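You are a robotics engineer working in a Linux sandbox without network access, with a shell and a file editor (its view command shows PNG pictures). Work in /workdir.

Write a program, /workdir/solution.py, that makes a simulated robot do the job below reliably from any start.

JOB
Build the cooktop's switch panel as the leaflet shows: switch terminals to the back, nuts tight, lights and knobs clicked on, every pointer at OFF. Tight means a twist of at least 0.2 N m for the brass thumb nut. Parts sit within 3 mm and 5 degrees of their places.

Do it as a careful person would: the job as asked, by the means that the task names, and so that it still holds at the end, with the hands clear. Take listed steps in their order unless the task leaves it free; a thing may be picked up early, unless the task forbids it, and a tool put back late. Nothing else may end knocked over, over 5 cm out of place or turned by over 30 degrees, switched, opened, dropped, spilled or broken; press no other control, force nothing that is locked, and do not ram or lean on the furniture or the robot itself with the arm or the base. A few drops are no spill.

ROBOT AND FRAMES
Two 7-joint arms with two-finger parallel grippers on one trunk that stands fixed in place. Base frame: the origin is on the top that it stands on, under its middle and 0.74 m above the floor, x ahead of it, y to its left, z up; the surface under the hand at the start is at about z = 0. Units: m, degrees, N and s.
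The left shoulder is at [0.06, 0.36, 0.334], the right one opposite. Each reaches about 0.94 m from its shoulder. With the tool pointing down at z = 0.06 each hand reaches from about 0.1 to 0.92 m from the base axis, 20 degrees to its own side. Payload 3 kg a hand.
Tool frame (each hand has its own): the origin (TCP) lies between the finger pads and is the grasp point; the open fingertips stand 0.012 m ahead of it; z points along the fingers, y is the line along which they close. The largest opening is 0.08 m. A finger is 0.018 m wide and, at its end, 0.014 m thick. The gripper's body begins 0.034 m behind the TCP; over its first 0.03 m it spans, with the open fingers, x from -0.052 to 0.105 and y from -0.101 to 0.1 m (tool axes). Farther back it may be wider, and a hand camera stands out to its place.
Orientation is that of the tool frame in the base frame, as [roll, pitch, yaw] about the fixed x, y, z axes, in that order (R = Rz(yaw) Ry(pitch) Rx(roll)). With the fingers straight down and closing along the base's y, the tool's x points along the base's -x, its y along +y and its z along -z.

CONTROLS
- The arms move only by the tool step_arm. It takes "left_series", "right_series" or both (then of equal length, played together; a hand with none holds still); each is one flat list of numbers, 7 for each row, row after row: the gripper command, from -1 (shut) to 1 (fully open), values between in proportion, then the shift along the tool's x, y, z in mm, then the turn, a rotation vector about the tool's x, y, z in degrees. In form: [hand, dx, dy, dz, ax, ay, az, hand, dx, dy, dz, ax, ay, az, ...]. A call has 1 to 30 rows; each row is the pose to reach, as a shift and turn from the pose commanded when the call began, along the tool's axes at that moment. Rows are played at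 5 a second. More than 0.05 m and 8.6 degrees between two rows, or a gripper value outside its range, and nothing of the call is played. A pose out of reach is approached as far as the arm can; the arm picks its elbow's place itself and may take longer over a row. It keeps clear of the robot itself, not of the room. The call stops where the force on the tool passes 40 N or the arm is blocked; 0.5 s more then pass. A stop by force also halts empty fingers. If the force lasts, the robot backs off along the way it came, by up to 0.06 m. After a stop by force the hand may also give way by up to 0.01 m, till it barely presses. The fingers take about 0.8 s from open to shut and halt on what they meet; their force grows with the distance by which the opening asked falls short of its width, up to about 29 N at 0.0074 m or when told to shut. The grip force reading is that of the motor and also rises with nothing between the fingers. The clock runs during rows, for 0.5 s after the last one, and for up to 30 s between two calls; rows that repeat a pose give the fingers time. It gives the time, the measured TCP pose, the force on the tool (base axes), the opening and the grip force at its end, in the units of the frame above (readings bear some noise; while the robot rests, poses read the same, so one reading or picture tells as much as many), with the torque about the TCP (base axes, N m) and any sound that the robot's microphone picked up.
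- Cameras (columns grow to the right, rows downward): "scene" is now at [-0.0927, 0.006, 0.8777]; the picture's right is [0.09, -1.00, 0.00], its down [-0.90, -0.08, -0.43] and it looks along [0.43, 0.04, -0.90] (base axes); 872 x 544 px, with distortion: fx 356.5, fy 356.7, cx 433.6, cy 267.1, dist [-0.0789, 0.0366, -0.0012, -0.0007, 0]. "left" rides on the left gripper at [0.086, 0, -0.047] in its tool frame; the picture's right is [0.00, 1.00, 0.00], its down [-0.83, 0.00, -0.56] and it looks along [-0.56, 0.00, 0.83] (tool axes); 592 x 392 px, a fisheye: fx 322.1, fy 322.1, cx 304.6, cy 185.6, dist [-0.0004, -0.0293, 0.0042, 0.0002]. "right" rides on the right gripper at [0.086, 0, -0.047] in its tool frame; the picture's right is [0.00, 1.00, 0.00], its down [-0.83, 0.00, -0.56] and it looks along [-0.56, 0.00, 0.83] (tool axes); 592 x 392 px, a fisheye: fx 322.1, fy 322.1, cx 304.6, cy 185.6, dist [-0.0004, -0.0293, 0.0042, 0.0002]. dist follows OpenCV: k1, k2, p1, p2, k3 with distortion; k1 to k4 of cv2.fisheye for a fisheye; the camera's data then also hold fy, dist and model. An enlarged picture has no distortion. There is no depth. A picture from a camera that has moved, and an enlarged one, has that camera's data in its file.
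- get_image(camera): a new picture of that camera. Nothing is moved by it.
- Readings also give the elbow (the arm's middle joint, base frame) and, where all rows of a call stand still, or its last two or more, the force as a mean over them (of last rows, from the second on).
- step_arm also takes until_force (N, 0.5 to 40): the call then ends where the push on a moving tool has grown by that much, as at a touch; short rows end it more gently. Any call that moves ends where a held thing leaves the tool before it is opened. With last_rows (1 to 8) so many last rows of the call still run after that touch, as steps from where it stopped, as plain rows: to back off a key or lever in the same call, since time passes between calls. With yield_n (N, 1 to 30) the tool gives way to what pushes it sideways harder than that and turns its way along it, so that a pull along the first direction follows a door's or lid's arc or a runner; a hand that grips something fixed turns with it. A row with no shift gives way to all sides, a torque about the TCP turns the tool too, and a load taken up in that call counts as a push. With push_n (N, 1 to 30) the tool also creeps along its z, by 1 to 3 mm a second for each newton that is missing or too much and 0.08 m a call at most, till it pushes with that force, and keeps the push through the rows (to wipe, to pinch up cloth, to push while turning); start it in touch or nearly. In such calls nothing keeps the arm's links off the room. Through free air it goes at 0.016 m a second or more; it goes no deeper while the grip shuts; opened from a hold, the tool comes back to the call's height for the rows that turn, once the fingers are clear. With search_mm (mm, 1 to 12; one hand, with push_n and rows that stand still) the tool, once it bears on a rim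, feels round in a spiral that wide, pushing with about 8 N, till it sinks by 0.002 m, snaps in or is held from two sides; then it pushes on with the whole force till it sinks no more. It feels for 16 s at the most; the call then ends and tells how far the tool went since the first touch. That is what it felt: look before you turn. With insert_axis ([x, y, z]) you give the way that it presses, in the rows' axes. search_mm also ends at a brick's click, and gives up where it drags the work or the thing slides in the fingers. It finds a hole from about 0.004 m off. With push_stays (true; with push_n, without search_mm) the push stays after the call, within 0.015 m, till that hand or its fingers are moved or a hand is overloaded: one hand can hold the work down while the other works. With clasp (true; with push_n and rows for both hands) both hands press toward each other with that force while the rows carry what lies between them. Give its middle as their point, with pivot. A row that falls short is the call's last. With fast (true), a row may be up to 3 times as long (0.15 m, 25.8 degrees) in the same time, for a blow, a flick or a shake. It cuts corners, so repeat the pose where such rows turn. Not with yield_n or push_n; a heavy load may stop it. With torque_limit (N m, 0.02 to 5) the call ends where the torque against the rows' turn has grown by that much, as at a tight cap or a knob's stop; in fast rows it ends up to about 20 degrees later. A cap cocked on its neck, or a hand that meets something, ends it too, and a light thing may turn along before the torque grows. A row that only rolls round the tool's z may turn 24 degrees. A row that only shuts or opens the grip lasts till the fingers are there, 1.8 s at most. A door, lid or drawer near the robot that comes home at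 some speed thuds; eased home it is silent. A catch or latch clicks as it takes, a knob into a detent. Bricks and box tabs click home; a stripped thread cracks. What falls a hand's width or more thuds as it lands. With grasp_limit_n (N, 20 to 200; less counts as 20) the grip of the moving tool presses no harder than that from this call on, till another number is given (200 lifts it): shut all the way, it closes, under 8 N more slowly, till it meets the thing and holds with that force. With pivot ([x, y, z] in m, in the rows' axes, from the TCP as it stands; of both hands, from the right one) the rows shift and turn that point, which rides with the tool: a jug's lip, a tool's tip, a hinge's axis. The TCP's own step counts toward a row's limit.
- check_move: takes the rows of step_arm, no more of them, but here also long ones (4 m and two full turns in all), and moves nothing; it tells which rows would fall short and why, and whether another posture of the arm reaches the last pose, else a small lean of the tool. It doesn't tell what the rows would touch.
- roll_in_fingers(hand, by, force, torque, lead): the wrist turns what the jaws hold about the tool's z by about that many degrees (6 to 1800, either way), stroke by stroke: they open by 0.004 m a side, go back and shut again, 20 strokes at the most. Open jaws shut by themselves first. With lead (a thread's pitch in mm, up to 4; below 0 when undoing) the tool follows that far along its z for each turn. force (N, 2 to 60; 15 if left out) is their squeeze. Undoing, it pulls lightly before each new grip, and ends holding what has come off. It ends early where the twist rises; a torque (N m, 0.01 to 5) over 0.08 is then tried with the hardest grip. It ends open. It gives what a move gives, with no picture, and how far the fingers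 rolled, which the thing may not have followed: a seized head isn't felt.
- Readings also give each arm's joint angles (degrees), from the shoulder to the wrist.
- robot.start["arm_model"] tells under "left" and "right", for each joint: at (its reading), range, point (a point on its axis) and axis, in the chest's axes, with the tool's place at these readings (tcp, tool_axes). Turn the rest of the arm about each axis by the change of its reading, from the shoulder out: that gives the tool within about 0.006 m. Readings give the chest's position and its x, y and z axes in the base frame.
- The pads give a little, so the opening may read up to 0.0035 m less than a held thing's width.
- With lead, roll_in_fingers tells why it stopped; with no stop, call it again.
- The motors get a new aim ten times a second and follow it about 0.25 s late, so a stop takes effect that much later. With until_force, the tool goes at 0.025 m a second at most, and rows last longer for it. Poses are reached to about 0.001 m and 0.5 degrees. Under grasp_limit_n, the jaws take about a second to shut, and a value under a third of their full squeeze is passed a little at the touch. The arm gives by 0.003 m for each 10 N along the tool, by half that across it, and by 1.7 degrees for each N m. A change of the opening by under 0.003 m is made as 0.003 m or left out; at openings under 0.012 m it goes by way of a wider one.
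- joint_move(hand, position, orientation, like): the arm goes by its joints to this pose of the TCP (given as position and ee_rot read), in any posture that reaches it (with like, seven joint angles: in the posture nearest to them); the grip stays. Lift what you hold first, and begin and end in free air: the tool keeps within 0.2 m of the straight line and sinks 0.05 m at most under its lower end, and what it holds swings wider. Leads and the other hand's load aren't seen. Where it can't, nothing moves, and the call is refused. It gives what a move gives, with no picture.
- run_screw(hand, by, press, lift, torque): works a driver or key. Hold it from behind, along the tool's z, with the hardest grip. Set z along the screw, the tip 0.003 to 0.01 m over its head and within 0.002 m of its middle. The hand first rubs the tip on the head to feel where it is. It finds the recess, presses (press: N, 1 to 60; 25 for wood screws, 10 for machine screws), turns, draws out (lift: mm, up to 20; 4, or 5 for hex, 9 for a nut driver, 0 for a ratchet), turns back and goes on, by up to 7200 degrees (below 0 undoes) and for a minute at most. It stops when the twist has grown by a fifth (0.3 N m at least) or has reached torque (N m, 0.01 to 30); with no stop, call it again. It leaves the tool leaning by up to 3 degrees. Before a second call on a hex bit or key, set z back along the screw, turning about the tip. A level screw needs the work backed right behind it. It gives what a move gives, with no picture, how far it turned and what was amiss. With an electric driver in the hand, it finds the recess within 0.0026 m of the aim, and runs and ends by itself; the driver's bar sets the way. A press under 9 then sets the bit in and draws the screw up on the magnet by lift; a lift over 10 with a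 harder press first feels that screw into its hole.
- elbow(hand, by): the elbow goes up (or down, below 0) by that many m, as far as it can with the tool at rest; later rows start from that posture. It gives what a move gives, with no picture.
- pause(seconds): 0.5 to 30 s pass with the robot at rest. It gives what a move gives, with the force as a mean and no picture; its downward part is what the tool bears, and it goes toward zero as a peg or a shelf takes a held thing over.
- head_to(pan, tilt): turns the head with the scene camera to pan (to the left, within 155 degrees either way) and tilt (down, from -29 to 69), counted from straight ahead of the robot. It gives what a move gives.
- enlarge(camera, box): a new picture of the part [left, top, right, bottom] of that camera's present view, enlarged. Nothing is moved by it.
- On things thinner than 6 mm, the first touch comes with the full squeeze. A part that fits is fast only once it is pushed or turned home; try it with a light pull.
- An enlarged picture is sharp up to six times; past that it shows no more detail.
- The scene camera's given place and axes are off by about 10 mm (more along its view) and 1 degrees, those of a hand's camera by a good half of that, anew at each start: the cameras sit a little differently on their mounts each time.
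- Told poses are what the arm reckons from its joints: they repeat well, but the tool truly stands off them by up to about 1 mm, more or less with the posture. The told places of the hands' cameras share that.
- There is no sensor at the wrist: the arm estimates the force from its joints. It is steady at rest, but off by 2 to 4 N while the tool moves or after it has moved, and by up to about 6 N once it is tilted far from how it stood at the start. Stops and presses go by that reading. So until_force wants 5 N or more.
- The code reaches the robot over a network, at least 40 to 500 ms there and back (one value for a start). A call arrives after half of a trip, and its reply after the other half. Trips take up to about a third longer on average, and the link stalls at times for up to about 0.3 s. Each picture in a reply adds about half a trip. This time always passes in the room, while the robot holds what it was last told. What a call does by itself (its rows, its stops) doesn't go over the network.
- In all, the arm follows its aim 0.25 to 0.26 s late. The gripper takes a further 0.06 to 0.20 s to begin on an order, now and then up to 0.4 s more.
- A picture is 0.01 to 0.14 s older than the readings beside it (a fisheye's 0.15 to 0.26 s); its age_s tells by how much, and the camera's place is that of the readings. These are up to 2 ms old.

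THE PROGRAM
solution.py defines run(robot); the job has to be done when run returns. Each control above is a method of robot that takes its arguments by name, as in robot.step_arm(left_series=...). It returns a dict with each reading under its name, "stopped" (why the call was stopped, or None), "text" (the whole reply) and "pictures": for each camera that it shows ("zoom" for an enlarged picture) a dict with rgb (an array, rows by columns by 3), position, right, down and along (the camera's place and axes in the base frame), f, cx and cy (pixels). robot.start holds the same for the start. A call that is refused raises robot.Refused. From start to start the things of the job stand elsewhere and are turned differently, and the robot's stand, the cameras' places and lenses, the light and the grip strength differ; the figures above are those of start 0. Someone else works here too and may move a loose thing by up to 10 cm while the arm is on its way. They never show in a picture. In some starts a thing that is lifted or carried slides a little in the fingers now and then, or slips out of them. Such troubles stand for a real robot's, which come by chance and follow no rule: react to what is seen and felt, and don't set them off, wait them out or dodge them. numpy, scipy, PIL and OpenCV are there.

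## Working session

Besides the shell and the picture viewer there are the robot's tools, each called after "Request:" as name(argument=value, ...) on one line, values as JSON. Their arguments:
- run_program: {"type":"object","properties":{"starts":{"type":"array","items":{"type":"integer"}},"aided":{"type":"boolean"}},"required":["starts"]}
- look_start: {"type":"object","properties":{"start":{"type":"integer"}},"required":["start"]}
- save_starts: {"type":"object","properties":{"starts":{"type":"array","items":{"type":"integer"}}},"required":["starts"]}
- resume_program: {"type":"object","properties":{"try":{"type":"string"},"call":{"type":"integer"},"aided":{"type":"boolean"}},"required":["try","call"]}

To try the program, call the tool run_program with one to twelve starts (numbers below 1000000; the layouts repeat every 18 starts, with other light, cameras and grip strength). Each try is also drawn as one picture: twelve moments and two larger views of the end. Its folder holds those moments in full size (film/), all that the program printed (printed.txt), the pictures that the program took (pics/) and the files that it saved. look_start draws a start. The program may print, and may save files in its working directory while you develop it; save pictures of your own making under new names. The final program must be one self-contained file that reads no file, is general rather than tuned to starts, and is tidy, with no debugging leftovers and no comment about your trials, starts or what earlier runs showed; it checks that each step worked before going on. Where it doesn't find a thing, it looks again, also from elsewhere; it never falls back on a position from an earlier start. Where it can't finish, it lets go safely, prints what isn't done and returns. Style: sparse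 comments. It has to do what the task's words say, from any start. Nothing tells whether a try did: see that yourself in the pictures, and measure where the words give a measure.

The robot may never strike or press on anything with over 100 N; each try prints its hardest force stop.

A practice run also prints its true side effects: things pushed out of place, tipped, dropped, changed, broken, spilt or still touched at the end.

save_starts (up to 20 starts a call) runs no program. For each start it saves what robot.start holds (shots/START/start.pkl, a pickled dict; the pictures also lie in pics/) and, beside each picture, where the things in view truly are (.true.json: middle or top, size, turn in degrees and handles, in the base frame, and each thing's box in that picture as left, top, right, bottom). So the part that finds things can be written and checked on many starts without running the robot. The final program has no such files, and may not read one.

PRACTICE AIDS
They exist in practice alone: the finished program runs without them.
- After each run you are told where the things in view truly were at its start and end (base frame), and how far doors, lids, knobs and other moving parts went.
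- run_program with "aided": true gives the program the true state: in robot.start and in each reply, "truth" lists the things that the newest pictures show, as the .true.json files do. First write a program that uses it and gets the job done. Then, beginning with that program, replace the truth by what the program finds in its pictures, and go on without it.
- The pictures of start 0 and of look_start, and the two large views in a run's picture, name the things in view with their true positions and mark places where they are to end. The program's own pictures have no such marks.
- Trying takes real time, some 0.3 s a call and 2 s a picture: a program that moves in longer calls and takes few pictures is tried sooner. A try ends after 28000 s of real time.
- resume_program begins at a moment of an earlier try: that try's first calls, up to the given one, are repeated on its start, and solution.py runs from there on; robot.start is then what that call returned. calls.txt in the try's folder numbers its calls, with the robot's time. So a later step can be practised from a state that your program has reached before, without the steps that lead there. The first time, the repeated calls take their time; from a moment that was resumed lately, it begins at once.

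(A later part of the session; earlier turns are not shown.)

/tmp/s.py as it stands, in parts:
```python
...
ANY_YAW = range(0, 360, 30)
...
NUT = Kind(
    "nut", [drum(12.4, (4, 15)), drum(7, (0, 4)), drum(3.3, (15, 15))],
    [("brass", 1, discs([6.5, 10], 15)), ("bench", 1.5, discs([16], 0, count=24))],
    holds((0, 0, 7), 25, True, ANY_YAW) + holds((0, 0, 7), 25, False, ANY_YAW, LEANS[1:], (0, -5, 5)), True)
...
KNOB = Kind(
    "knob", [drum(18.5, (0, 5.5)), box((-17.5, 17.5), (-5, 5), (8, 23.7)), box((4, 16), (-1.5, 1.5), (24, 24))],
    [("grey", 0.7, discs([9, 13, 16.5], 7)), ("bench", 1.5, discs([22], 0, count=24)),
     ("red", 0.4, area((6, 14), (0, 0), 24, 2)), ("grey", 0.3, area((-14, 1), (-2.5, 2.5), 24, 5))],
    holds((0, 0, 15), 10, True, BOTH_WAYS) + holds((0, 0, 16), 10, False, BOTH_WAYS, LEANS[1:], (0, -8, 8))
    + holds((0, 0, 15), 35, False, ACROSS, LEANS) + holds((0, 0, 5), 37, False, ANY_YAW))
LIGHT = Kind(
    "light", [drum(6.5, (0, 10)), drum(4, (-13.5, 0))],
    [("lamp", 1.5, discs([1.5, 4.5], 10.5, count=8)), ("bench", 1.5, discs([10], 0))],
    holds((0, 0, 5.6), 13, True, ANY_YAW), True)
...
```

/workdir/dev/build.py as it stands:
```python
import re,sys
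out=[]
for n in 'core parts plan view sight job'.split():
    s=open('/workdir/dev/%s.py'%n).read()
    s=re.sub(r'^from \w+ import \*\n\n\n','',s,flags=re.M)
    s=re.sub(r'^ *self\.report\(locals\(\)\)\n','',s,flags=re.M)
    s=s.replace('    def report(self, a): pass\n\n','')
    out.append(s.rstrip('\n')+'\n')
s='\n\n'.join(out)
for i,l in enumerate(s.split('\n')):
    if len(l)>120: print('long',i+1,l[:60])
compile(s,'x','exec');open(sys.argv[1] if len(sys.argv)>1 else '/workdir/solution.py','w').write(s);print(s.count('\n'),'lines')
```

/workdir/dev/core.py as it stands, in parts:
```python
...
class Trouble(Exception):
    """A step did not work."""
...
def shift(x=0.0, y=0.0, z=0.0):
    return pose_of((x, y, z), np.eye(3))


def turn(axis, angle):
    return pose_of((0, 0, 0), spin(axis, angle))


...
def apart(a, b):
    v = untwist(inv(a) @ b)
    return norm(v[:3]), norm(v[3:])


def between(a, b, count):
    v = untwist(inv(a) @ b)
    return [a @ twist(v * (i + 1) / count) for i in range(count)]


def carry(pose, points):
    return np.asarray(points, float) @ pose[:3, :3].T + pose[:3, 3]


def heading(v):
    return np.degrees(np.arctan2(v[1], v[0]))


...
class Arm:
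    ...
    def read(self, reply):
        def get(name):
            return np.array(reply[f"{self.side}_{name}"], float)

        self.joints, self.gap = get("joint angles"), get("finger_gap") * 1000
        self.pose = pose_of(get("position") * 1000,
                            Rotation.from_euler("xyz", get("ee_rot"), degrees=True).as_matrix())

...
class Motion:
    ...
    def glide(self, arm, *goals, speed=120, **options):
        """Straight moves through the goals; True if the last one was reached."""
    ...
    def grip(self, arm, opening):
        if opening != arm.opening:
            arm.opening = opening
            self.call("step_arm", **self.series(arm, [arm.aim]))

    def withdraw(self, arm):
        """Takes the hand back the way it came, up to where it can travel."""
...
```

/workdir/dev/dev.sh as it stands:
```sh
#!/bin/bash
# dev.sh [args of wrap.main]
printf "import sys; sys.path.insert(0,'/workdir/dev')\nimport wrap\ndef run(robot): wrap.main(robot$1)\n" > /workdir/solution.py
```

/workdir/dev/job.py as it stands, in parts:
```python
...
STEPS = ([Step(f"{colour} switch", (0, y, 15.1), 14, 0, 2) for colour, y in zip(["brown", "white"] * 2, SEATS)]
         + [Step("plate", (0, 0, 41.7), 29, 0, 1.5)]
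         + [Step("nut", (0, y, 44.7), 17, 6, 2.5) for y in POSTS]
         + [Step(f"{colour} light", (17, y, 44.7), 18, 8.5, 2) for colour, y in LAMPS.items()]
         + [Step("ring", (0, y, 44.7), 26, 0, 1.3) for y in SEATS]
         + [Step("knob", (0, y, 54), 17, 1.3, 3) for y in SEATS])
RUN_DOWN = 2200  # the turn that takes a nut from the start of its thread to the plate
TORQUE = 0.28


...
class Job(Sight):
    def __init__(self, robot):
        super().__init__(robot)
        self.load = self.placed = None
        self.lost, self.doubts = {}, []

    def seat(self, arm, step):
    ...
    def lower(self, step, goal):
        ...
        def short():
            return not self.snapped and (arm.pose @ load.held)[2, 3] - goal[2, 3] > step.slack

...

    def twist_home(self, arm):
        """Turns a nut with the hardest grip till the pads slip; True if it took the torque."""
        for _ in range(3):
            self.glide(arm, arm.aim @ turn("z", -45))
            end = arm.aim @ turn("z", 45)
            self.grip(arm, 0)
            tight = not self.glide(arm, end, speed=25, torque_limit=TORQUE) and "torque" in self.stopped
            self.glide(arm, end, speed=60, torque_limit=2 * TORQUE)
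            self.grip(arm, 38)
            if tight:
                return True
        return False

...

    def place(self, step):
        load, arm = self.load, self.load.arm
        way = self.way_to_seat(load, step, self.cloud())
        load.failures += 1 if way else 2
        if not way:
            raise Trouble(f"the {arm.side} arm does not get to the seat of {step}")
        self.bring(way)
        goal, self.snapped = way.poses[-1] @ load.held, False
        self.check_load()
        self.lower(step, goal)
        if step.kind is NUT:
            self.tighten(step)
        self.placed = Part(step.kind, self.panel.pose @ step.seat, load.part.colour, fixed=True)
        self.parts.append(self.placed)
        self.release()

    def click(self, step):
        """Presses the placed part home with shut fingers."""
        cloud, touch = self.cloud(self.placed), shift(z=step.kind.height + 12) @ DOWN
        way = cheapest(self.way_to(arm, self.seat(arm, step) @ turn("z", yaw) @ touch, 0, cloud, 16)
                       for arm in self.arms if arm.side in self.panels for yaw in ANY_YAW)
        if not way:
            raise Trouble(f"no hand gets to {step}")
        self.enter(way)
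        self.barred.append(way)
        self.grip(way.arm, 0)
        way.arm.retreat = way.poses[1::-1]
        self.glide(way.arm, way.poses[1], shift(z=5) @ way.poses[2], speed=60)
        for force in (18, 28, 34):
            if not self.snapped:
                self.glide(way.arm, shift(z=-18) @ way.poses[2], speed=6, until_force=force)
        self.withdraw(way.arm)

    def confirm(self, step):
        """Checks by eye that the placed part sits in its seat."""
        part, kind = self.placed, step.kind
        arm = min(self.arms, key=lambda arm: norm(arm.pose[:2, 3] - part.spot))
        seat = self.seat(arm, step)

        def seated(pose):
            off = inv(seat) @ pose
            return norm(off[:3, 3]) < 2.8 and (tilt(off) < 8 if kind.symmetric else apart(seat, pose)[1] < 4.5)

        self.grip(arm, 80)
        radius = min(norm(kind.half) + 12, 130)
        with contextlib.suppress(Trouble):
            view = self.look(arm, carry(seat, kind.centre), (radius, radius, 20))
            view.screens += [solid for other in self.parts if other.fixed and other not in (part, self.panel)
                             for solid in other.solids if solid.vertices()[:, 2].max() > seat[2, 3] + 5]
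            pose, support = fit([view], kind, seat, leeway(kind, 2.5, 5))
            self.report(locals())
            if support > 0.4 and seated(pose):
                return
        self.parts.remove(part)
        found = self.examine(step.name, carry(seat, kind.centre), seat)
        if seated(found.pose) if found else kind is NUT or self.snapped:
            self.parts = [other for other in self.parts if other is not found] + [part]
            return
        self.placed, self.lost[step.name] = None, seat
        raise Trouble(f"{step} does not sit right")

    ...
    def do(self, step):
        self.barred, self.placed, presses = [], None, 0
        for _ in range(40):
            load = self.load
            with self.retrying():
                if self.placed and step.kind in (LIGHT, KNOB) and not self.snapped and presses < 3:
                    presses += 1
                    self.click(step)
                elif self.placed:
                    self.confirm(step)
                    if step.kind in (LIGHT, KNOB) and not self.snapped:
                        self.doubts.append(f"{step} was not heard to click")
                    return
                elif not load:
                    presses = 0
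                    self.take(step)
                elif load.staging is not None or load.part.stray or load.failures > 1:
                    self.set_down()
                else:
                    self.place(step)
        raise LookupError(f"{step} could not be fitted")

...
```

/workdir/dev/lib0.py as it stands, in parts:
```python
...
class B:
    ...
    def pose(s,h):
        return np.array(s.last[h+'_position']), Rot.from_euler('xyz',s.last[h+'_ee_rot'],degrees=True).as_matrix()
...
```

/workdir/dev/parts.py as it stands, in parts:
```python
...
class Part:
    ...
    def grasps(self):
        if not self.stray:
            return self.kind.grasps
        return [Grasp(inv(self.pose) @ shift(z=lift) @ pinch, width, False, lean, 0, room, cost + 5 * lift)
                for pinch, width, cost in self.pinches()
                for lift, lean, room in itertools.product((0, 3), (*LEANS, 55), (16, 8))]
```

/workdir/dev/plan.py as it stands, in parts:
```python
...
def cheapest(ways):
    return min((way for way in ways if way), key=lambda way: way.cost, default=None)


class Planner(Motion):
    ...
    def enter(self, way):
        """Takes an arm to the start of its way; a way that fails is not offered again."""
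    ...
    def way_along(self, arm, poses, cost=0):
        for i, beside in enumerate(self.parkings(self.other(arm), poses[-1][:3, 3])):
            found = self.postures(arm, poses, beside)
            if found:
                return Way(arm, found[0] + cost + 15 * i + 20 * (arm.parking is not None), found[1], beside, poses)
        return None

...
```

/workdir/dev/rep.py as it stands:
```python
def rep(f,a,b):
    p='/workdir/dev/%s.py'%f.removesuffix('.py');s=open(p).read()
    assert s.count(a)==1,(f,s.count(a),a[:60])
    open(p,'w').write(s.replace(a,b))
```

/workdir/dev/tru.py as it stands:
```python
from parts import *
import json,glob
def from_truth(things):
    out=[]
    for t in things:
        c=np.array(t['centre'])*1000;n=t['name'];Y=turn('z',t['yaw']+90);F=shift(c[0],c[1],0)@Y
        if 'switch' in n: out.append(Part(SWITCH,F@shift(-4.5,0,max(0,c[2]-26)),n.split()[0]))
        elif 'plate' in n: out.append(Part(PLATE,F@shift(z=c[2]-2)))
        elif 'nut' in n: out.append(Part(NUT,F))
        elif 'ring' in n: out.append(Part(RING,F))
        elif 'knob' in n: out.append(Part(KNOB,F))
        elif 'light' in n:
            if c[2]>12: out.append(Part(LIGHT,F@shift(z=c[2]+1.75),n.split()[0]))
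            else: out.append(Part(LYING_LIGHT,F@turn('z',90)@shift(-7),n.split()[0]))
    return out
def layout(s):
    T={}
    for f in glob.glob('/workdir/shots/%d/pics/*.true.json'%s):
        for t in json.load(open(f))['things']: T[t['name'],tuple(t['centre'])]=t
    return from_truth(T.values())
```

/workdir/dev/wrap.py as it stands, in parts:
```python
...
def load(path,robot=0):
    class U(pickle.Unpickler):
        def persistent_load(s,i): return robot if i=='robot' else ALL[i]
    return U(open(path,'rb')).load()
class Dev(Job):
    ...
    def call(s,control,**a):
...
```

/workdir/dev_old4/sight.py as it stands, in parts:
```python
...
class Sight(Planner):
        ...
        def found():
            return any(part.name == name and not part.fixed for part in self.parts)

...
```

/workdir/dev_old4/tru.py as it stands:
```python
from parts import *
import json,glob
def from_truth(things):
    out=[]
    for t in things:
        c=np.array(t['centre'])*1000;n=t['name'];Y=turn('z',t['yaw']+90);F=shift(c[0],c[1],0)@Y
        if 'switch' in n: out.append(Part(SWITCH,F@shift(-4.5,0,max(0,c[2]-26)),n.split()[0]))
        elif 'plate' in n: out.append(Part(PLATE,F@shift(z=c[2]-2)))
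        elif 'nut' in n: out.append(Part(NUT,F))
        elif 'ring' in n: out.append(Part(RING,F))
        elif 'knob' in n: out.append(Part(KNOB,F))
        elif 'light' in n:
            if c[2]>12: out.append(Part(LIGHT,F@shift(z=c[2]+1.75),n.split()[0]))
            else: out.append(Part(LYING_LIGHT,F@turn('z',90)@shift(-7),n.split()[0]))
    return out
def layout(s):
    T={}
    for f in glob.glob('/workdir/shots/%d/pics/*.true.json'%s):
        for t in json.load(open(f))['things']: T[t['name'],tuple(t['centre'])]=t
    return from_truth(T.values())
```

```bash
cd /workdir; grep -h -B2 -A1 "'torque_limit': 0.28" runs/0{39,4[1-8]}*/log.txt | grep -v "^--" | sed -E 's/.*step_arm ([lr]) +(\{[^}]*\})? *\[[^]]* ([0-9.]+) *\] gap ([0-9.]+) F.*Tz ([-0-9.]+) *(stopped in row [0-9]+)?.*/\3 g\4 T\5 \6/' | paste - - - - | cut -c1-200
cat > solution.py <<'E'
import sys; sys.path.insert(0,'/workdir/dev')
from wrap import *
def run(robot):
    j=Dev(robot)
    vars(j).update(load('/workdir/runs/048_start4/state_05.pkl',robot))
    for a in j.arms: a.read(robot.start); a.aim=a.pose
    arm=j.arms[0];arm.opening=38
    for i in range(16):
        r=j.call('roll_in_fingers',hand='left',by=60,lead=1,torque=0.15)
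        t=j.call('get_image',camera='left').get('truth',[])
        print(i,round(r['clock']),r.get('fingers rolled'),arm.pose[:3,3].round(1),round(arm.gap,1),r['left_ft_force'],arm.joints[6],r['stopped'],[(x['centre'],x['tilt'],x['yaw']) for x in t if 'nut' in x['name'] and x['centre'][2]>0.04])
E
```

```text
60.1 g38.5 T-0.04 	60. g24.7 T-0.11 	60. g24.7 T-0.02 stopped in row 3	60. g24.2 T0.27 
60.1 g38.5 T-0.04 	60.1 g24.7 T-0.11 	60.1 g24.2 T0.0 stopped in row 15	59.9 g24.4 T0.14 
60.5 g38.5 T0.08 	60.2 g24.8 T0.14 	59.9 g24.4 T-0.12 	59.9 g24.4 T-0.12 
60.7 g38.5 T0.04 	59.4 g24.8 T0.06 	59.6 g24.1 T0.06 stopped in row 14	59.7 g24.4 T0.09 
59.9 g38.5 T0.03 	61. g24.8 T-0.05 	60.6 g24.8 T0.0 	60.6 g24.4 T-0.1 
60.7 g37.7 T-0.09 	60.7 g24.4 T0.16 	60.3 g24.8 T-0.01 	60.3 g24.8 T-0.21 
60.7 g37.7 T-0.09 	60.8 g24.4 T-0.11 	60.5 g24.4 T-0.09 stopped in row 19	60.4 g24.8 T0.07 
60.1 g38.5 T-0.03 	60. g24.5 T0.07 	60.1 g24.5 T0.01 stopped in row 4	60.1 g24.5 T0.32 
59.6 g38.5 T0.2 	60.5 g24.5 T0.24 	60.4 g24.1 T0.06 stopped in row 12	60.2 g24.5 T0.32 
59.6 g38.5 T0.07 	59.6 g24.8 T0.06 	59.7 g24.8 T0.01 stopped in row 3	59.7 g24.4 T-0.07 
60. g38.5 T0.02 	59.9 g24.8 T0.17 	59.8 g24.4 T-0.05 stopped in row 12	59.7 g24.4 T0.01 
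60.2 g38.5 T0.12 	60. g24.8 T0.06 	60. g24.4 T0.07 stopped in row 14	60. g24.4 T-0.03 
61. g38.4 T0.11 	60.8 g24.8 T-0.04 	60.7 g24.4 T0.28 stopped in row 12	60.4 g24.4 T-0.01 
60.2 g38.4 T-0.02 	60.1 g24.9 T-0.02 	60. g24.1 T-0.13 stopped in row 12	59.9 g24.3 T-0.25 
60. g38.4 T0.29 	60. g24.9 T0.3 	60. g24.3 T0.17 	60. g24.3 T0.14 
60. g38.4 T0.0 	59.9 g24.7 T0.01 	60.1 g24.9 T-0.08 stopped in row 3	60.3 g24.3 T0.01 
61.8 g37.8 T-0.17 	61.7 g24.6 T-0.19 	61.7 g24.6 T0.11 stopped in row 28	61.8 g24.6 T0.09 
61. g38.4 T0.0 	60.7 g24.9 T-0.01 	60.6 g24.1 T-0.04 stopped in row 13	60.7 g24.3 T0.0 
62.5 g38.2 T0.02 	62.9 g24.9 T0.11 	62.8 g24.9 T0.02 	62.8 g24.9 T0.05 
62.5 g37.8 T-0.24 	62.8 g24.1 T-0.26 	62.8 g24.1 T0.05 stopped in row 4	62.7 g24.1 T0.1 
```

Request:
resume_program(try="048_start4", call=202, aided=true)

```text
start 4: the program ran to its end; ended at 593 s after 32 calls; force stops 1, the hardest at 85 N; side effects: panel nut is still touched; picture: runs/049_start4/film.png
truly, at the start (base frame, m): brown burner switch middle [0.307, 0.306, 0.026], turned -94.0 degrees; white burner switch middle [0.196, 0.403, 0.026], turned -14.0 degrees; brown burner switch middle [0.395, 0.283, 0.026], turned 74.0 degrees; white burner switch middle [0.331, 0.401, 0.026], turned -14.0 degrees; dial plate middle [0.454, 0.035, 0.018], turned -85.0 degrees; dial ring middle [0.386, -0.333, 0.005], turned -7.0 degrees; dial ring middle [0.203, -0.183, 0.005], turned -20.0 degrees; dial ring middle [0.181, -0.069, 0.005], turned -102.0 degrees; dial ring middle [0.235, -0.283, 0.005], turned 62.0 degrees; brass thumb nut middle [0.231, -0.361, 0.008], turned 102.0 degrees; brass thumb nut middle [0.338, -0.434, 0.008], turned 95.0 degrees; red pilot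 light middle [0.574, 0.335, 0.007], turned 115.0 degrees; orange pilot light middle [0.528, 0.302, 0.007], turned -50.0 degrees; burner knob middle [0.315, -0.257, 0.012], turned -101.0 degrees; burner knob middle [0.381, -0.248, 0.012], turned 166.0 degrees; burner knob middle [0.441, -0.257, 0.012], turned 97.0 degrees
truly, at the end (base frame, m): brown burner switch middle [0.308, 0.001, 0.041], turned -90.0 degrees; white burner switch middle [0.307, -0.065, 0.041], turned -90.0 degrees; brown burner switch middle [0.308, 0.134, 0.041], turned -90.0 degrees; white burner switch middle [0.308, 0.067, 0.041], turned -90.0 degrees; dial plate middle [0.303, 0.034, 0.043], turned -90.0 degrees; dial ring middle [0.386, -0.333, 0.005], turned -7.0 degrees; dial ring middle [0.203, -0.183, 0.005], turned -20.0 degrees; dial ring middle [0.181, -0.069, 0.005], turned -102.0 degrees; dial ring middle [0.235, -0.283, 0.005], turned 62.0 degrees; brass thumb nut middle [0.303, 0.187, 0.056], turned 3.0 degrees; brass thumb nut middle [0.338, -0.434, 0.008], turned 95.0 degrees; burner knob middle [0.315, -0.257, 0.012], turned -101.0 degrees; burner knob middle [0.381, -0.248, 0.012], turned 166.0 degrees; burner knob middle [0.441, -0.257, 0.012], turned 97.0 degrees; burner knob middle [0.574, -0.243, 0.012], turned 178.0 degrees; plate rest middle [0.454, 0.035, 0.008], turned -85.0 degrees
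0 391 60.0 [303.2 187.1  65.7] 38.4 [-1.1, -1.8, -1.1] -143.4 None [([0.303, 0.187, 0.058], 0, -16.0)]
1 406 60.0 [303.7 187.1  67.5] 38.4 [-1.2, -2.3, -1.8] -142.0 None [([0.303, 0.187, 0.057], 0, -75.0)]
2 420 60.0 [303.2 187.   68. ] 38.4 [-1.1, -1.6, -2.3] -140.9 None [([0.303, 0.187, 0.057], 0, -135.0)]
3 435 60.0 [303.3 187.   68.1] 38.4 [-1.4, -2.1, -0.9] -139.3 None [([0.303, 0.187, 0.057], 0, 165.0)]
4 450 60.0 [303.4 187.   67.9] 38.4 [-0.4, -0.9, -1.4] -139.6 None [([0.303, 0.187, 0.057], 0, 106.0)]
5 465 60.0 [303.3 187.   68. ] 38.4 [-1.0, -1.4, -0.3] -138.8 None [([0.303, 0.187, 0.057], 0, 47.0)]
6 479 60.0 [302.1 187.   68.5] 38.4 [-0.9, -1.0, -0.9] -138.7 None [([0.303, 0.187, 0.057], 0, -12.0)]
7 494 60.0 [303.1 187.3  67.7] 38.4 [-0.4, -1.9, -0.9] -140.1 None [([0.303, 0.187, 0.056], 0, -71.0)]
8 509 60.0 [302.5 187.2  67.2] 38.4 [-1.3, -0.8, -1.5] -138.8 None [([0.303, 0.187, 0.056], 0, -129.0)]
9 516 60.0 [300.8 186.3  70.6] 38.4 [-0.7, -1.5, -2.2] -198.9 None [([0.303, 0.187, 0.056], 0, 172.0)]
10 538 60.0 [302.7 187.3  71.5] 37.5 [-0.6, -1.5, -1.8] -161.2 None [([0.303, 0.187, 0.056], 0, 115.0)]
11 552 60.0 [302.7 187.4  73.9] 38.1 [-1.9, -1.9, -1.2] -161.0 None [([0.303, 0.187, 0.056], 0, 64.0)]
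12 566 60.0 [301.9 187.6  74.6] 37.5 [-1.5, -1.4, -1.9] -181.2 None [([0.303, 0.187, 0.056], 0, 4.0)]
13 587 1.0 [301.5 189.6  75.7] 0.0 [-1.6, -1.0, -0.4] -136.3 the force on the tool passed its limit at 85 N (the readings are from after the stop); the commanded pose is now the measured one [([0.303, 0.187, 0.056], 0, 3.0)]
14 590 0.0 [301.6 189.6  75.7] 0.0 [-1.8, -0.4, 0.1] -136.3 the jaws are shut, and hold nothing [([0.303, 0.187, 0.056], 0, 3.0)]
15 592 0.0 [301.6 189.6  75.7] 0.0 [-2.1, -0.3, -0.3] -136.3 the jaws are shut, and hold nothing [([0.303, 0.187, 0.056], 0, 3.0)]
```

```bash
cd /workdir; grep -n "joint_move l" runs/048_start4/log.txt | sed -n '1,200p' | awk -F'[][]' '$2+0<203' | tail -3 | cut -c1-200
cat > solution.py <<'E'
import sys; sys.path.insert(0,'/workdir/dev')
from wrap import *
def run(robot):
    j=Dev(robot)
    vars(j).update(load('/workdir/runs/048_start4/state_05.pkl',robot))
    for a in j.arms: a.read(robot.start); a.aim=a.pose
    arm=j.arms[0];arm.opening=34
    print(arm.joints,arm.pose)
    seat=j.seat(arm,STEPS[5])
    yaw=heading(arm.pose[:3,1])-90
    def show(tag):
        r=j.call('pause',seconds=0.5)
        return '%s %s g%.1f F%s'%(tag,arm.pose[:3,3].round(1),arm.gap,r['left_ft_force'])
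    for i in range(21):
        base=shift(*carry(seat,(0,0,15.4+max(6-i/3,0))))@turn('z',yaw)@DOWN
        arm.opening=34
        j.glide(arm,base@turn('z',-120),speed=120)
        j.grip(arm,0); a=show('shut')
        ok=j.glide(arm,base@turn('z',0),speed=120); st=j.stopped; b=show('turned')
        j.grip(arm,34)
        r=j.call('get_image',camera='left');t=r.get('truth',[])
        print(i,round(j.clock),a,b,ok,st,arm.joints.round(),[(x['centre'][2],x['tilt'],x['yaw']) for x in t if 'nut' in x['name'] and x['centre'][2]>0.04])
E
```

```text
167:[141 264s] joint_move l  [503.5 434.5 103.6] gap 14.1 F [-0.2 -1.2 -1.7] Tz -0.05  J[-11.  10.   2. 147.   0.  23.  35.]
193:[163 301s] joint_move l  [453.5  30.7 103.3] gap 80.1 F [-0.9 -0.9 -1.8] Tz -0.09  J[ 35.  17.   5. 135.  -3.  28. -43.]
218:[184 335s] joint_move l  [ 301.5 -362.2  103.5] gap 80.1 F [-0.8 -2.3 -1.8] Tz -0.08  J[  70.   55.    2.   68.   -2.   57. -108.]
```

Request:
resume_program(try="048_start4", call=202, aided=true)

```text
start 4: the program ran to its end; ended at 654 s after 147 calls; force stops 0; side effects: none; picture: runs/050_start4/film.png
truly, at the start (base frame, m): brown burner switch middle [0.307, 0.306, 0.026], turned -94.0 degrees; white burner switch middle [0.196, 0.403, 0.026], turned -14.0 degrees; brown burner switch middle [0.395, 0.283, 0.026], turned 74.0 degrees; white burner switch middle [0.331, 0.401, 0.026], turned -14.0 degrees; dial plate middle [0.454, 0.035, 0.018], turned -85.0 degrees; dial ring middle [0.386, -0.333, 0.005], turned -7.0 degrees; dial ring middle [0.203, -0.183, 0.005], turned -20.0 degrees; dial ring middle [0.181, -0.069, 0.005], turned -102.0 degrees; dial ring middle [0.235, -0.283, 0.005], turned 62.0 degrees; brass thumb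 nut middle [0.231, -0.361, 0.008], turned 102.0 degrees; brass thumb nut middle [0.338, -0.434, 0.008], turned 95.0 degrees; red pilot light middle [0.574, 0.335, 0.007], turned 115.0 degrees; orange pilot light middle [0.528, 0.302, 0.007], turned -50.0 degrees; burner knob middle [0.315, -0.257, 0.012], turned -101.0 degrees; burner knob middle [0.381, -0.248, 0.012], turned 166.0 degrees; burner knob middle [0.441, -0.257, 0.012], turned 97.0 degrees
truly, at the end (base frame, m): brown burner switch middle [0.308, 0.001, 0.041], turned -90.0 degrees; white burner switch middle [0.307, -0.065, 0.041], turned -90.0 degrees; brown burner switch middle [0.308, 0.134, 0.041], turned -90.0 degrees; white burner switch middle [0.308, 0.067, 0.041], turned -90.0 degrees; dial plate middle [0.303, 0.034, 0.043], turned -90.0 degrees; dial ring middle [0.386, -0.333, 0.005], turned -7.0 degrees; dial ring middle [0.203, -0.183, 0.005], turned -20.0 degrees; dial ring middle [0.181, -0.069, 0.005], turned -102.0 degrees; dial ring middle [0.235, -0.283, 0.005], turned 62.0 degrees; brass thumb nut middle [0.303, 0.187, 0.052], turned 37.0 degrees; brass thumb nut middle [0.338, -0.434, 0.008], turned 95.0 degrees; red pilot light middle [0.574, 0.335, 0.007], turned 115.0 degrees; orange pilot light middle [0.528, 0.302, 0.007], turned -50.0 degrees; burner knob middle [0.315, -0.257, 0.012], turned -101.0 degrees; burner knob middle [0.381, -0.248, 0.012], turned 166.0 degrees; burner knob middle [0.441, -0.257, 0.012], turned 97.0 degrees
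0.055, 0, -77.0)]
7 478 shut [302.8 186.6  64.3] g24.3 F[0.3, -1.0, 0.8] turned [302.8 187.4  63.9] g24.3 F[0.5, 4.1, 1.2] True  [  -8.    3.   37.  172.  -21.    6. -190.] [(0.055, 0, 163.0)]
8 492 shut [303.  186.8  63.9] g24.3 F[-1.4, -1.8, 1.2] turned [302.8 187.4  63.4] g24.3 F[-2.2, 3.8, 4.9] True  [ -10.    4.   38.  172.  -24.    6. -188.] [(0.055, 0, 42.0)]
9 506 shut [303.  186.9  63.4] g24.3 F[-0.5, -2.0, -1.9] turned [303.  187.2  63.1] g24.3 F[0.7, 3.5, 0.9] True  [ -13.    4.   41.  172.  -24.    6. -189.] [(0.054, 0, -77.0)]
10 519 shut [302.9 186.9  63.3] g24.3 F[-0.5, -1.0, 0.7] turned [302.7 187.2  63. ] g24.3 F[1.1, 3.1, -2.0] True  [ -13.    4.   40.  172.  -27.    6. -186.] [(0.054, 0, 162.0)]
11 533 shut [303.  186.7  62.9] g24.3 F[0.9, 0.4, 0.8] turned [302.9 187.4  62.6] g24.3 F[-6.3, 5.1, 13.1] True  [ -14.    5.   41.  171.  -31.    6. -184.] [(0.054, 0, 42.0)]
12 546 shut [303.  186.7  62.4] g24.3 F[-4.4, -0.1, 7.2] turned [303.  187.1  62.1] g24.3 F[-3.3, 2.5, 9.4] True  [ -16.    5.   41.  171.  -34.    6. -181.] [(0.053, 0, -77.0)]
13 560 shut [302.9 186.5  62.9] g24.3 F[0.7, -3.7, -1.3] turned [302.8 187.4  62.4] g24.3 F[5.5, -1.1, -9.3] True  [ -19.    5.   44.  171.  -35.    6. -180.] [(0.053, 0, 164.0)]
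14 573 shut [302.7 186.7  61.8] g24.0 F[-2.6, 0.6, 5.1] turned [302.9 187.5  61.7] g24.0 F[-6.7, 4.1, 17.6] True  [ -16.    5.   41.  171.  -36.    6. -180.] [(0.053, 0, 44.0)]
15 586 shut [302.8 186.6  61.3] g24.0 F[-4.8, 0.1, 10.0] turned [302.9 187.6  61.1] g24.0 F[-4.3, 3.9, 10.9] True  [ -16.    5.   41.  171.  -35.    6. -181.] [(0.052, 0, -76.0)]
16 600 shut [302.7 186.6  61.4] g24.0 F[3.2, -1.0, -3.6] turned [302.9 187.5  60.9] g24.0 F[5.5, -0.8, -6.5] True  [ -17.    6.   42.  171.  -37.    6. -179.] [(0.052, 0, 164.0)]
17 613 shut [302.7 186.6  61. ] g24.0 F[1.6, -3.5, -1.3] turned [302.9 187.   60.7] g24.3 F[2.7, 1.4, -1.1] True  [ -18.    6.   42.  170.  -39.    6. -177.] [(0.052, 0, 46.0)]
18 626 shut [302.8 186.5  60.6] g24.0 F[1.1, -1.5, 2.0] turned [303.2 186.9  61. ] g24.3 F[5.7, -3.5, -5.1] True  [ -16.    6.   41.  171.  -37.    6. -178.] [(0.052, 0, 39.0)]
19 640 shut [302.6 186.2  60.9] g24.3 F[2.6, -4.0, -0.9] turned [303.  187.1  61.2] g24.3 F[1.9, 1.5, -0.6] True  [ -19.    6.   43.  170.  -38.    7. -179.] [(0.052, 0, 38.0)]
20 653 shut [302.8 186.9  60.8] g24.3 F[0.6, -0.9, -0.8] turned [303.2 187.1  61. ] g24.3 F[4.5, 3.2, -2.2] True  [ -19.    6.   43.  170.  -40.    7. -177.] [(0.052, 0, 37.0)]
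```

```bash
cd /workdir; head -8 runs/050_start4/printed.txt | cut -c1-200; cat dev/rep.py
python - <<'E'
import sys;sys.path.insert(0,'dev')
from rep import rep
s=open('dev/job.py').read()
a=s.index('    def twist_home(');b=s.index('    def place(')
s=s[:a]+s[b:]
open('dev/job.py','w').write(s)
rep('job','''TORQUE = 0.28
''','''FASTENED = (NUT, LIGHT, KNOB)
''')
rep('job','''        self.lost, self.doubts = {}, []
''','''        self.lost, self.doubts, self.turned = {}, [], 0
''')
rep('job','''        goal, self.snapped = way.poses[-1] @ load.held, False
''','''        goal, self.fast, self.turned = way.poses[-1] @ load.held, False, 0
''')
rep('job','''        if step.kind is NUT:
            self.tighten(step)
        self.placed =''','''        self.placed =''')
rep('job','''    def click(self, step):
''','''    def way_to_turn(self, step):
        """The way down to a nut on its stud and through one stroke of the wrist, and that stroke's angle."""
        for stroke in (120, 60, 30):
            tools = [(arm, self.seat(arm, step) @ shift(z=step.stop) @ turn("z", yaw) @ NUT.grasps[0].pose)
                     for arm in self.arms if arm.side in self.panels for yaw in ANY_YAW]
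            way = cheapest(self.way_along(arm, [shift(z=40) @ tool, tool] + between(tool, tool @ turn("z", stroke), 4))
                           for arm, tool in tools)
            if way:
                return way, stroke
        raise Trouble(f"no hand can turn {step}")

    def tighten(self, step):
        """Runs the placed nut down stroke by stroke, till the pads slip round it under the hardest grip."""
        way, stroke = self.way_to_turn(step)
        arm = way.arm
        self.enter(way)
        self.barred.append(way)
        arm.retreat = way.poses[:1]
        for _ in range(int(1.4 * RUN_DOWN / stroke)):
            start = shift(z=-min(self.turned / 360, step.stop)) @ way.poses[1]
            self.grip(arm, 35)
            if self.fast:
                break
            if not self.glide(arm, start, speed=40 if arm.pose[2, 3] > start[2, 3] + 20 else 120):
                raise Trouble(f"the fingers did not get round {step}")
            self.grip(arm, 0)
            # The opening follows the nut's facets when the pads slip.
            due, openings = self.turned > RUN_DOWN, [arm.gap]
            for pose in between(start, start @ turn("z", stroke), 7 if due else 1):
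                if not self.glide(arm, pose, torque_limit=0.8):
                    break
                openings.append(arm.gap)
            self.turned += apart(start, arm.pose)[1]
            self.fast = due and (np.ptp(openings) > 0.25 or "torque" in self.stopped)
        self.grip(arm, 35)
        self.withdraw(arm)

    def click(self, step):
''')
rep('job','''        if seated(found.pose) if found else kind is NUT or self.snapped:''','''        if seated(found.pose) if found else self.fast:''')
rep('job','''        self.barred, self.placed, presses = [], None, 0
''','''        self.barred, self.placed, tries = [], None, 0
''')
rep('job','''                if self.placed and step.kind in (LIGHT, KNOB) and not self.snapped and presses < 3:
                    presses += 1
                    self.click(step)
                elif self.placed:
                    self.confirm(step)
                    if step.kind in (LIGHT, KNOB) and not self.snapped:
                        self.doubts.append(f"{step} was not heard to click")
                    return
                elif not load:
                    presses = 0
''','''                if self.placed and step.kind in FASTENED and not self.fast and tries < 4:
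                    tries += 1
                    (self.tighten if step.kind is NUT else self.click)(step)
                elif self.placed:
                    self.confirm(step)
                    if step.kind in FASTENED and not self.fast:
                        self.doubts.append(f"{step} may be loose")
                    return
                elif not load:
                    tries = 0
''')
for f in ('job','core'):
    s=open(f'dev/{f}.py').read().replace('self.snapped','self.fast');open(f'dev/{f}.py','w').write(s)
E
grep -n "fast\|snapped" dev/core.py dev/job.py dev/wrap.py dev/sight.py; grep -n "CHECKPOINT" runs/048_start4/log.txt runs/048_start5/log.txt | cut -c1-100; grep -n -B3 -A3 "stopped on its way" runs/048_start5/log.txt | cut -c1-260
```

```text
[  18.1    1.7   15.7  173.1   -5.8    5.1 -200.5] [[  0.5   -0.87   0.   302.2 ]
 [ -0.87  -0.5   -0.   187.3 ]
 [  0.    -0.    -1.    66.2 ]
 [  0.     0.     0.     1.  ]]
0 383 shut [302.3 186.5  66.4] g24.0 F[0.4, -1.2, -1.5] turned [302.7 187.7  66.1] g24.0 F[3.0, 2.4, -1.4] True  [  14.    2.   19.  173.   -6.    5. -201.] [(0.057, 0, -76.0)]
1 397 shut [302.7 186.5  66.5] g24.0 F[2.3, -1.4, -1.4] turned [302.8 187.6  66.1] g24.0 F[-4.2, 2.3, 10.8] True  [  10.    2.   23.  173.   -8.    6. -199.] [(0.057, 0, 164.0)]
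2 410 shut [302.6 186.3  65.6] g24.0 F[-0.6, -2.3, -0.7] turned [302.7 187.6  65.3] g24.0 F[0.8, 3.0, -1.3] True  [   6.    2.   26.  173.  -11.    5. -197.] [(0.057, 0, 43.0)]
3 423 shut [302.9 186.7  65.3] g24.0 F[0.1, -3.5, -2.3] turned [302.9 187.4  65. ] g24.0 F[2.9, 2.7, -1.6] True  [   2.    2.   29.  172.  -13.    6. -196.] [(0.056, 0, -77.0)]
def rep(f,a,b):
    p='/workdir/dev/%s.py'%f.removesuffix('.py');s=open(p).read()
    assert s.count(a)==1,(f,s.count(a),a[:60])
    open(p,'w').write(s.replace(a,b))
dev/core.py:251:        self.stopped, self.verdict, self.fast, self.barred = "", "", False, []
dev/core.py:270:        self.fast = (self.fast or "snap" in heard) and "pop" not in heard
dev/job.py:346:            return not self.fast and (arm.pose @ load.held)[2, 3] - goal[2, 3] > step.slack
dev/job.py:366:        goal, self.fast, self.turned = way.poses[-1] @ load.held, False, 0
dev/job.py:394:            if self.fast:
dev/job.py:406:            self.fast = due and (np.ptp(openings) > 0.25 or "torque" in self.stopped)
dev/job.py:423:            if not self.fast:
dev/job.py:449:        if seated(found.pose) if found else self.fast:
dev/job.py:497:                if self.placed and step.kind in FASTENED and not self.fast and tries < 4:
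dev/job.py:502:                    if step.kind in FASTENED and not self.fast:
runs/048_start4/log.txt:71:[60 123s] ## CHECKPOINT 0 call 60 17:58:54
runs/048_start4/log.txt:95:[80 154s] ## CHECKPOINT 1 call 80 17:59:26
runs/048_start4/log.txt:124:[103 189s] ## CHECKPOINT 2 call 103 18:00:01
runs/048_start4/log.txt:148:[123 220s] ## CHECKPOINT 3 call 123 18:00:33
runs/048_start4/log.txt:191:[162 296s] ## CHECKPOINT 4 call 162 18:01:50
runs/048_start4/log.txt:215:[182 327s] ## CHECKPOINT 5 call 182 18:02:24
runs/048_start4/log.txt:261:[218 498s] ## CHECKPOINT 5 call 218 18:05:31
runs/048_start4/log.txt:287:[239 549s] ## CHECKPOINT 5 call 239 18:06:22
runs/048_start4/log.txt:309:[257 603s] ## CHECKPOINT 5 call 257 18:07:23
runs/048_start4/log.txt:331:[275 649s] ## CHECKPOINT 5 call 275 18:08:10
runs/048_start5/log.txt:75:[63 143s] ## CHECKPOINT 0 call 63 17:59:10
runs/048_start5/log.txt:99:[83 176s] ## CHECKPOINT 1 call 83 17:59:40
runs/048_start5/log.txt:123:[103 209s] ## CHECKPOINT 2 call 103 18:00:12
runs/048_start5/log.txt:153:[129 256s] ## CHECKPOINT 3 call 129 18:00:50
runs/048_start5/log.txt:180:[152 299s] ## CHECKPOINT 4 call 152 18:01:30
runs/048_start5/log.txt:205:[173 335s] ## CHECKPOINT 5 call 173 18:02:07
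runs/048_start5/log.txt:266:[223 559s] ## CHECKPOINT 6 call 223 18:05:56
runs/048_start5/log.txt:316:[264 729s] ## CHECKPOINT 6 call 264 18:08:45
runs/048_start5/log.txt:342:[286 788s] ## CHECKPOINT 6 call 286 18:09:45
runs/048_start5/log.txt:365:[305 841s] ## CHECKPOINT 6 call 305 18:10:42
runs/048_start5/log.txt:388:[324 894s] ## CHECKPOINT 6 call 324 18:11:38
runs/048_start5/log.txt:411:[343 937s] ## CHECKPOINT 6 call 343 18:12:18
218-[185 353s] ## LINE [[271, -366, 36], [419, -381, 36], [431, -235, 36], [362, -92, 37], [293, 51, 87], [252, 137, 87]]
219-[186 361s] step_arm r  [ 369.6 -106.3   43.4] gap 24.5 F [-0.9  0.7 -0.6] Tz 0.03  
220-[187 363s] step_arm r  [322.3 -11.2  60.6] gap 24.5 F [-0.1  0.1 -1. ] Tz -0.04  
221:[187 363s] ## RECOVER the right arm was stopped on its way
222-[188 364s] step_arm r  [322.1 -13.3  66.8] gap 24.5 F [-0.6  1.2 -0.2] Tz -0.04  
223-[189 364s] check_move right hand would fall short: row 4, 5, 6, 7, 8, 9, 10, 11, 12, 13, 14, 15, 16, 17 (row 4: joint 5, 6 at its end (1 is at the shoulder); short by 0.019 m and 12.0 degrees; another posture of the arm reaches the last pose)
224-[190 364s] check_move right hand would fall short: row 3, 4, 5, 6, 7, 8, 9, 10, 11, 12, 13, 14, 15, 16, 17, 18, 19, 20, 21, 22, 23, 24 (row 3: joint 5, 6 at its end (1 is at the shoulder); short by 0.012 m and 12.0 degrees; another posture of the arm reach
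```

```bash
cd /workdir; python - <<'E'
import sys;sys.path.insert(0,'dev')
s=open('dev/job.py').read()
a=s.index('    def tighten(');b=s.index('    def click(')
s=s[:a]+'''    def stroke(self, arm, start, angle):
        """Turns the nut on with the hardest grip. Once it is tight the pads slip, and the opening follows its facets."""
        due = self.turned > RUN_DOWN
        try:
            self.grip(arm, 0)
            openings = [arm.gap]
            for pose in between(start, start @ turn("z", angle), 7 if due else 1):
                if not self.glide(arm, pose, torque_limit=0.8):
                    break
                openings.append(arm.gap)
            self.turned += apart(start, arm.pose)[1]
            self.fast = due and (np.ptp(openings) > 0.25 or "torque" in self.stopped)
        finally:
            self.grip(arm, 35)

    def tighten(self, step):
        way, angle = self.way_to_turn(step)
        arm = way.arm
        self.enter(way)
        self.barred.append(way)
        self.grip(arm, 35)
        arm.retreat = way.poses[:1]
        for i in range(int(1.4 * RUN_DOWN / angle)):
            start = shift(z=-min(self.turned / 360, step.stop)) @ way.poses[1]
            if not self.glide(arm, start, speed=120 if i else 30):
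                raise Trouble(f"the fingers did not get round {step}")
            self.stroke(arm, start, angle)
            if self.fast:
                break
        self.withdraw(arm)

'''+s[b:]
open('dev/job.py','w').write(s)
E
python dev/build.py /tmp/sol.py; dev/dev.sh; cat > /tmp/t.py <<'E'
import sys,time;sys.path.insert(0,'/workdir/dev')
from wrap import *
for run in ('048_start4/state_05','048_start5/state_06','047_start13/state_06','042_start14/state_06'):
    j=Job.__new__(Job);vars(j).update(load('/workdir/runs/%s.pkl'%run));j.barred=[]
    for st in STEPS[5:7]:
        t=time.time();w,a=j.way_to_turn(st);print(run,st,w.arm.side,a,w.joints.round(),'%.0f %.1fs'%(w.cost,time.time()-t))
E
python /tmp/t.py
```

```text
long 1860         """Turns the nut on with the hardest grip. Once it i
2033 lines
048_start4/state_05 the nut at +152 mm right 120 [ 65.  27.   1. 117.  -1.  36. -54.] 41 0.8s
048_start4/state_05 the nut at -152 mm left 120 [ 61.  20.   2. 130.  -1.  30. -26.] 15 0.9s
048_start5/state_06 the nut at +152 mm right 120 [ 69.  19.   0. 131.  -0.  30. -51.] 15 0.9s
048_start5/state_06 the nut at -152 mm left 120 [ 66.  23.   3. 125.  -3.  32. -48.] 42 0.8s
047_start13/state_06 the nut at +152 mm right 120 [ 48.   6.   7. 152.  -2.  22. -34.] 17 0.8s
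047_start13/state_06 the nut at -152 mm left 120 [ 68.  46.   3.  84.  -2.  50. -48.] 42 0.8sTraceback (most recent call last):
  File "/tmp/t.py", line 4, in <module>
    j=Job.__new__(Job);vars(j).update(load('/workdir/runs/%s.pkl'%run));j.barred=[]
                                      ~~~~^^^^^^^^^^^^^^^^^^^^^^^^^^^^
  File "/workdir/dev/wrap.py", line 17, in load
    return U(open(path,'rb')).load()
             ~~~~^^^^^^^^^^^
FileNotFoundError: [Errno 2] No such file or directory: '/workdir/runs/042_start14/state_06.pkl'
```

```bash
cd /workdir; python - <<'E'
import sys;sys.path.insert(0,'dev')
from rep import rep
rep('job','"""Turns the nut on with the hardest grip. Once it is tight the pads slip, and the opening follows its facets."""','"""Turns the nut with the hardest grip. Once it is tight the pads slip, and the opening follows its facets."""')
E
python dev/build.py /tmp/sol.py; dev/dev.sh; cat solution.py
```

```text
2033 lines
import sys; sys.path.insert(0,'/workdir/dev')
import wrap
def run(robot): wrap.main(robot)
```

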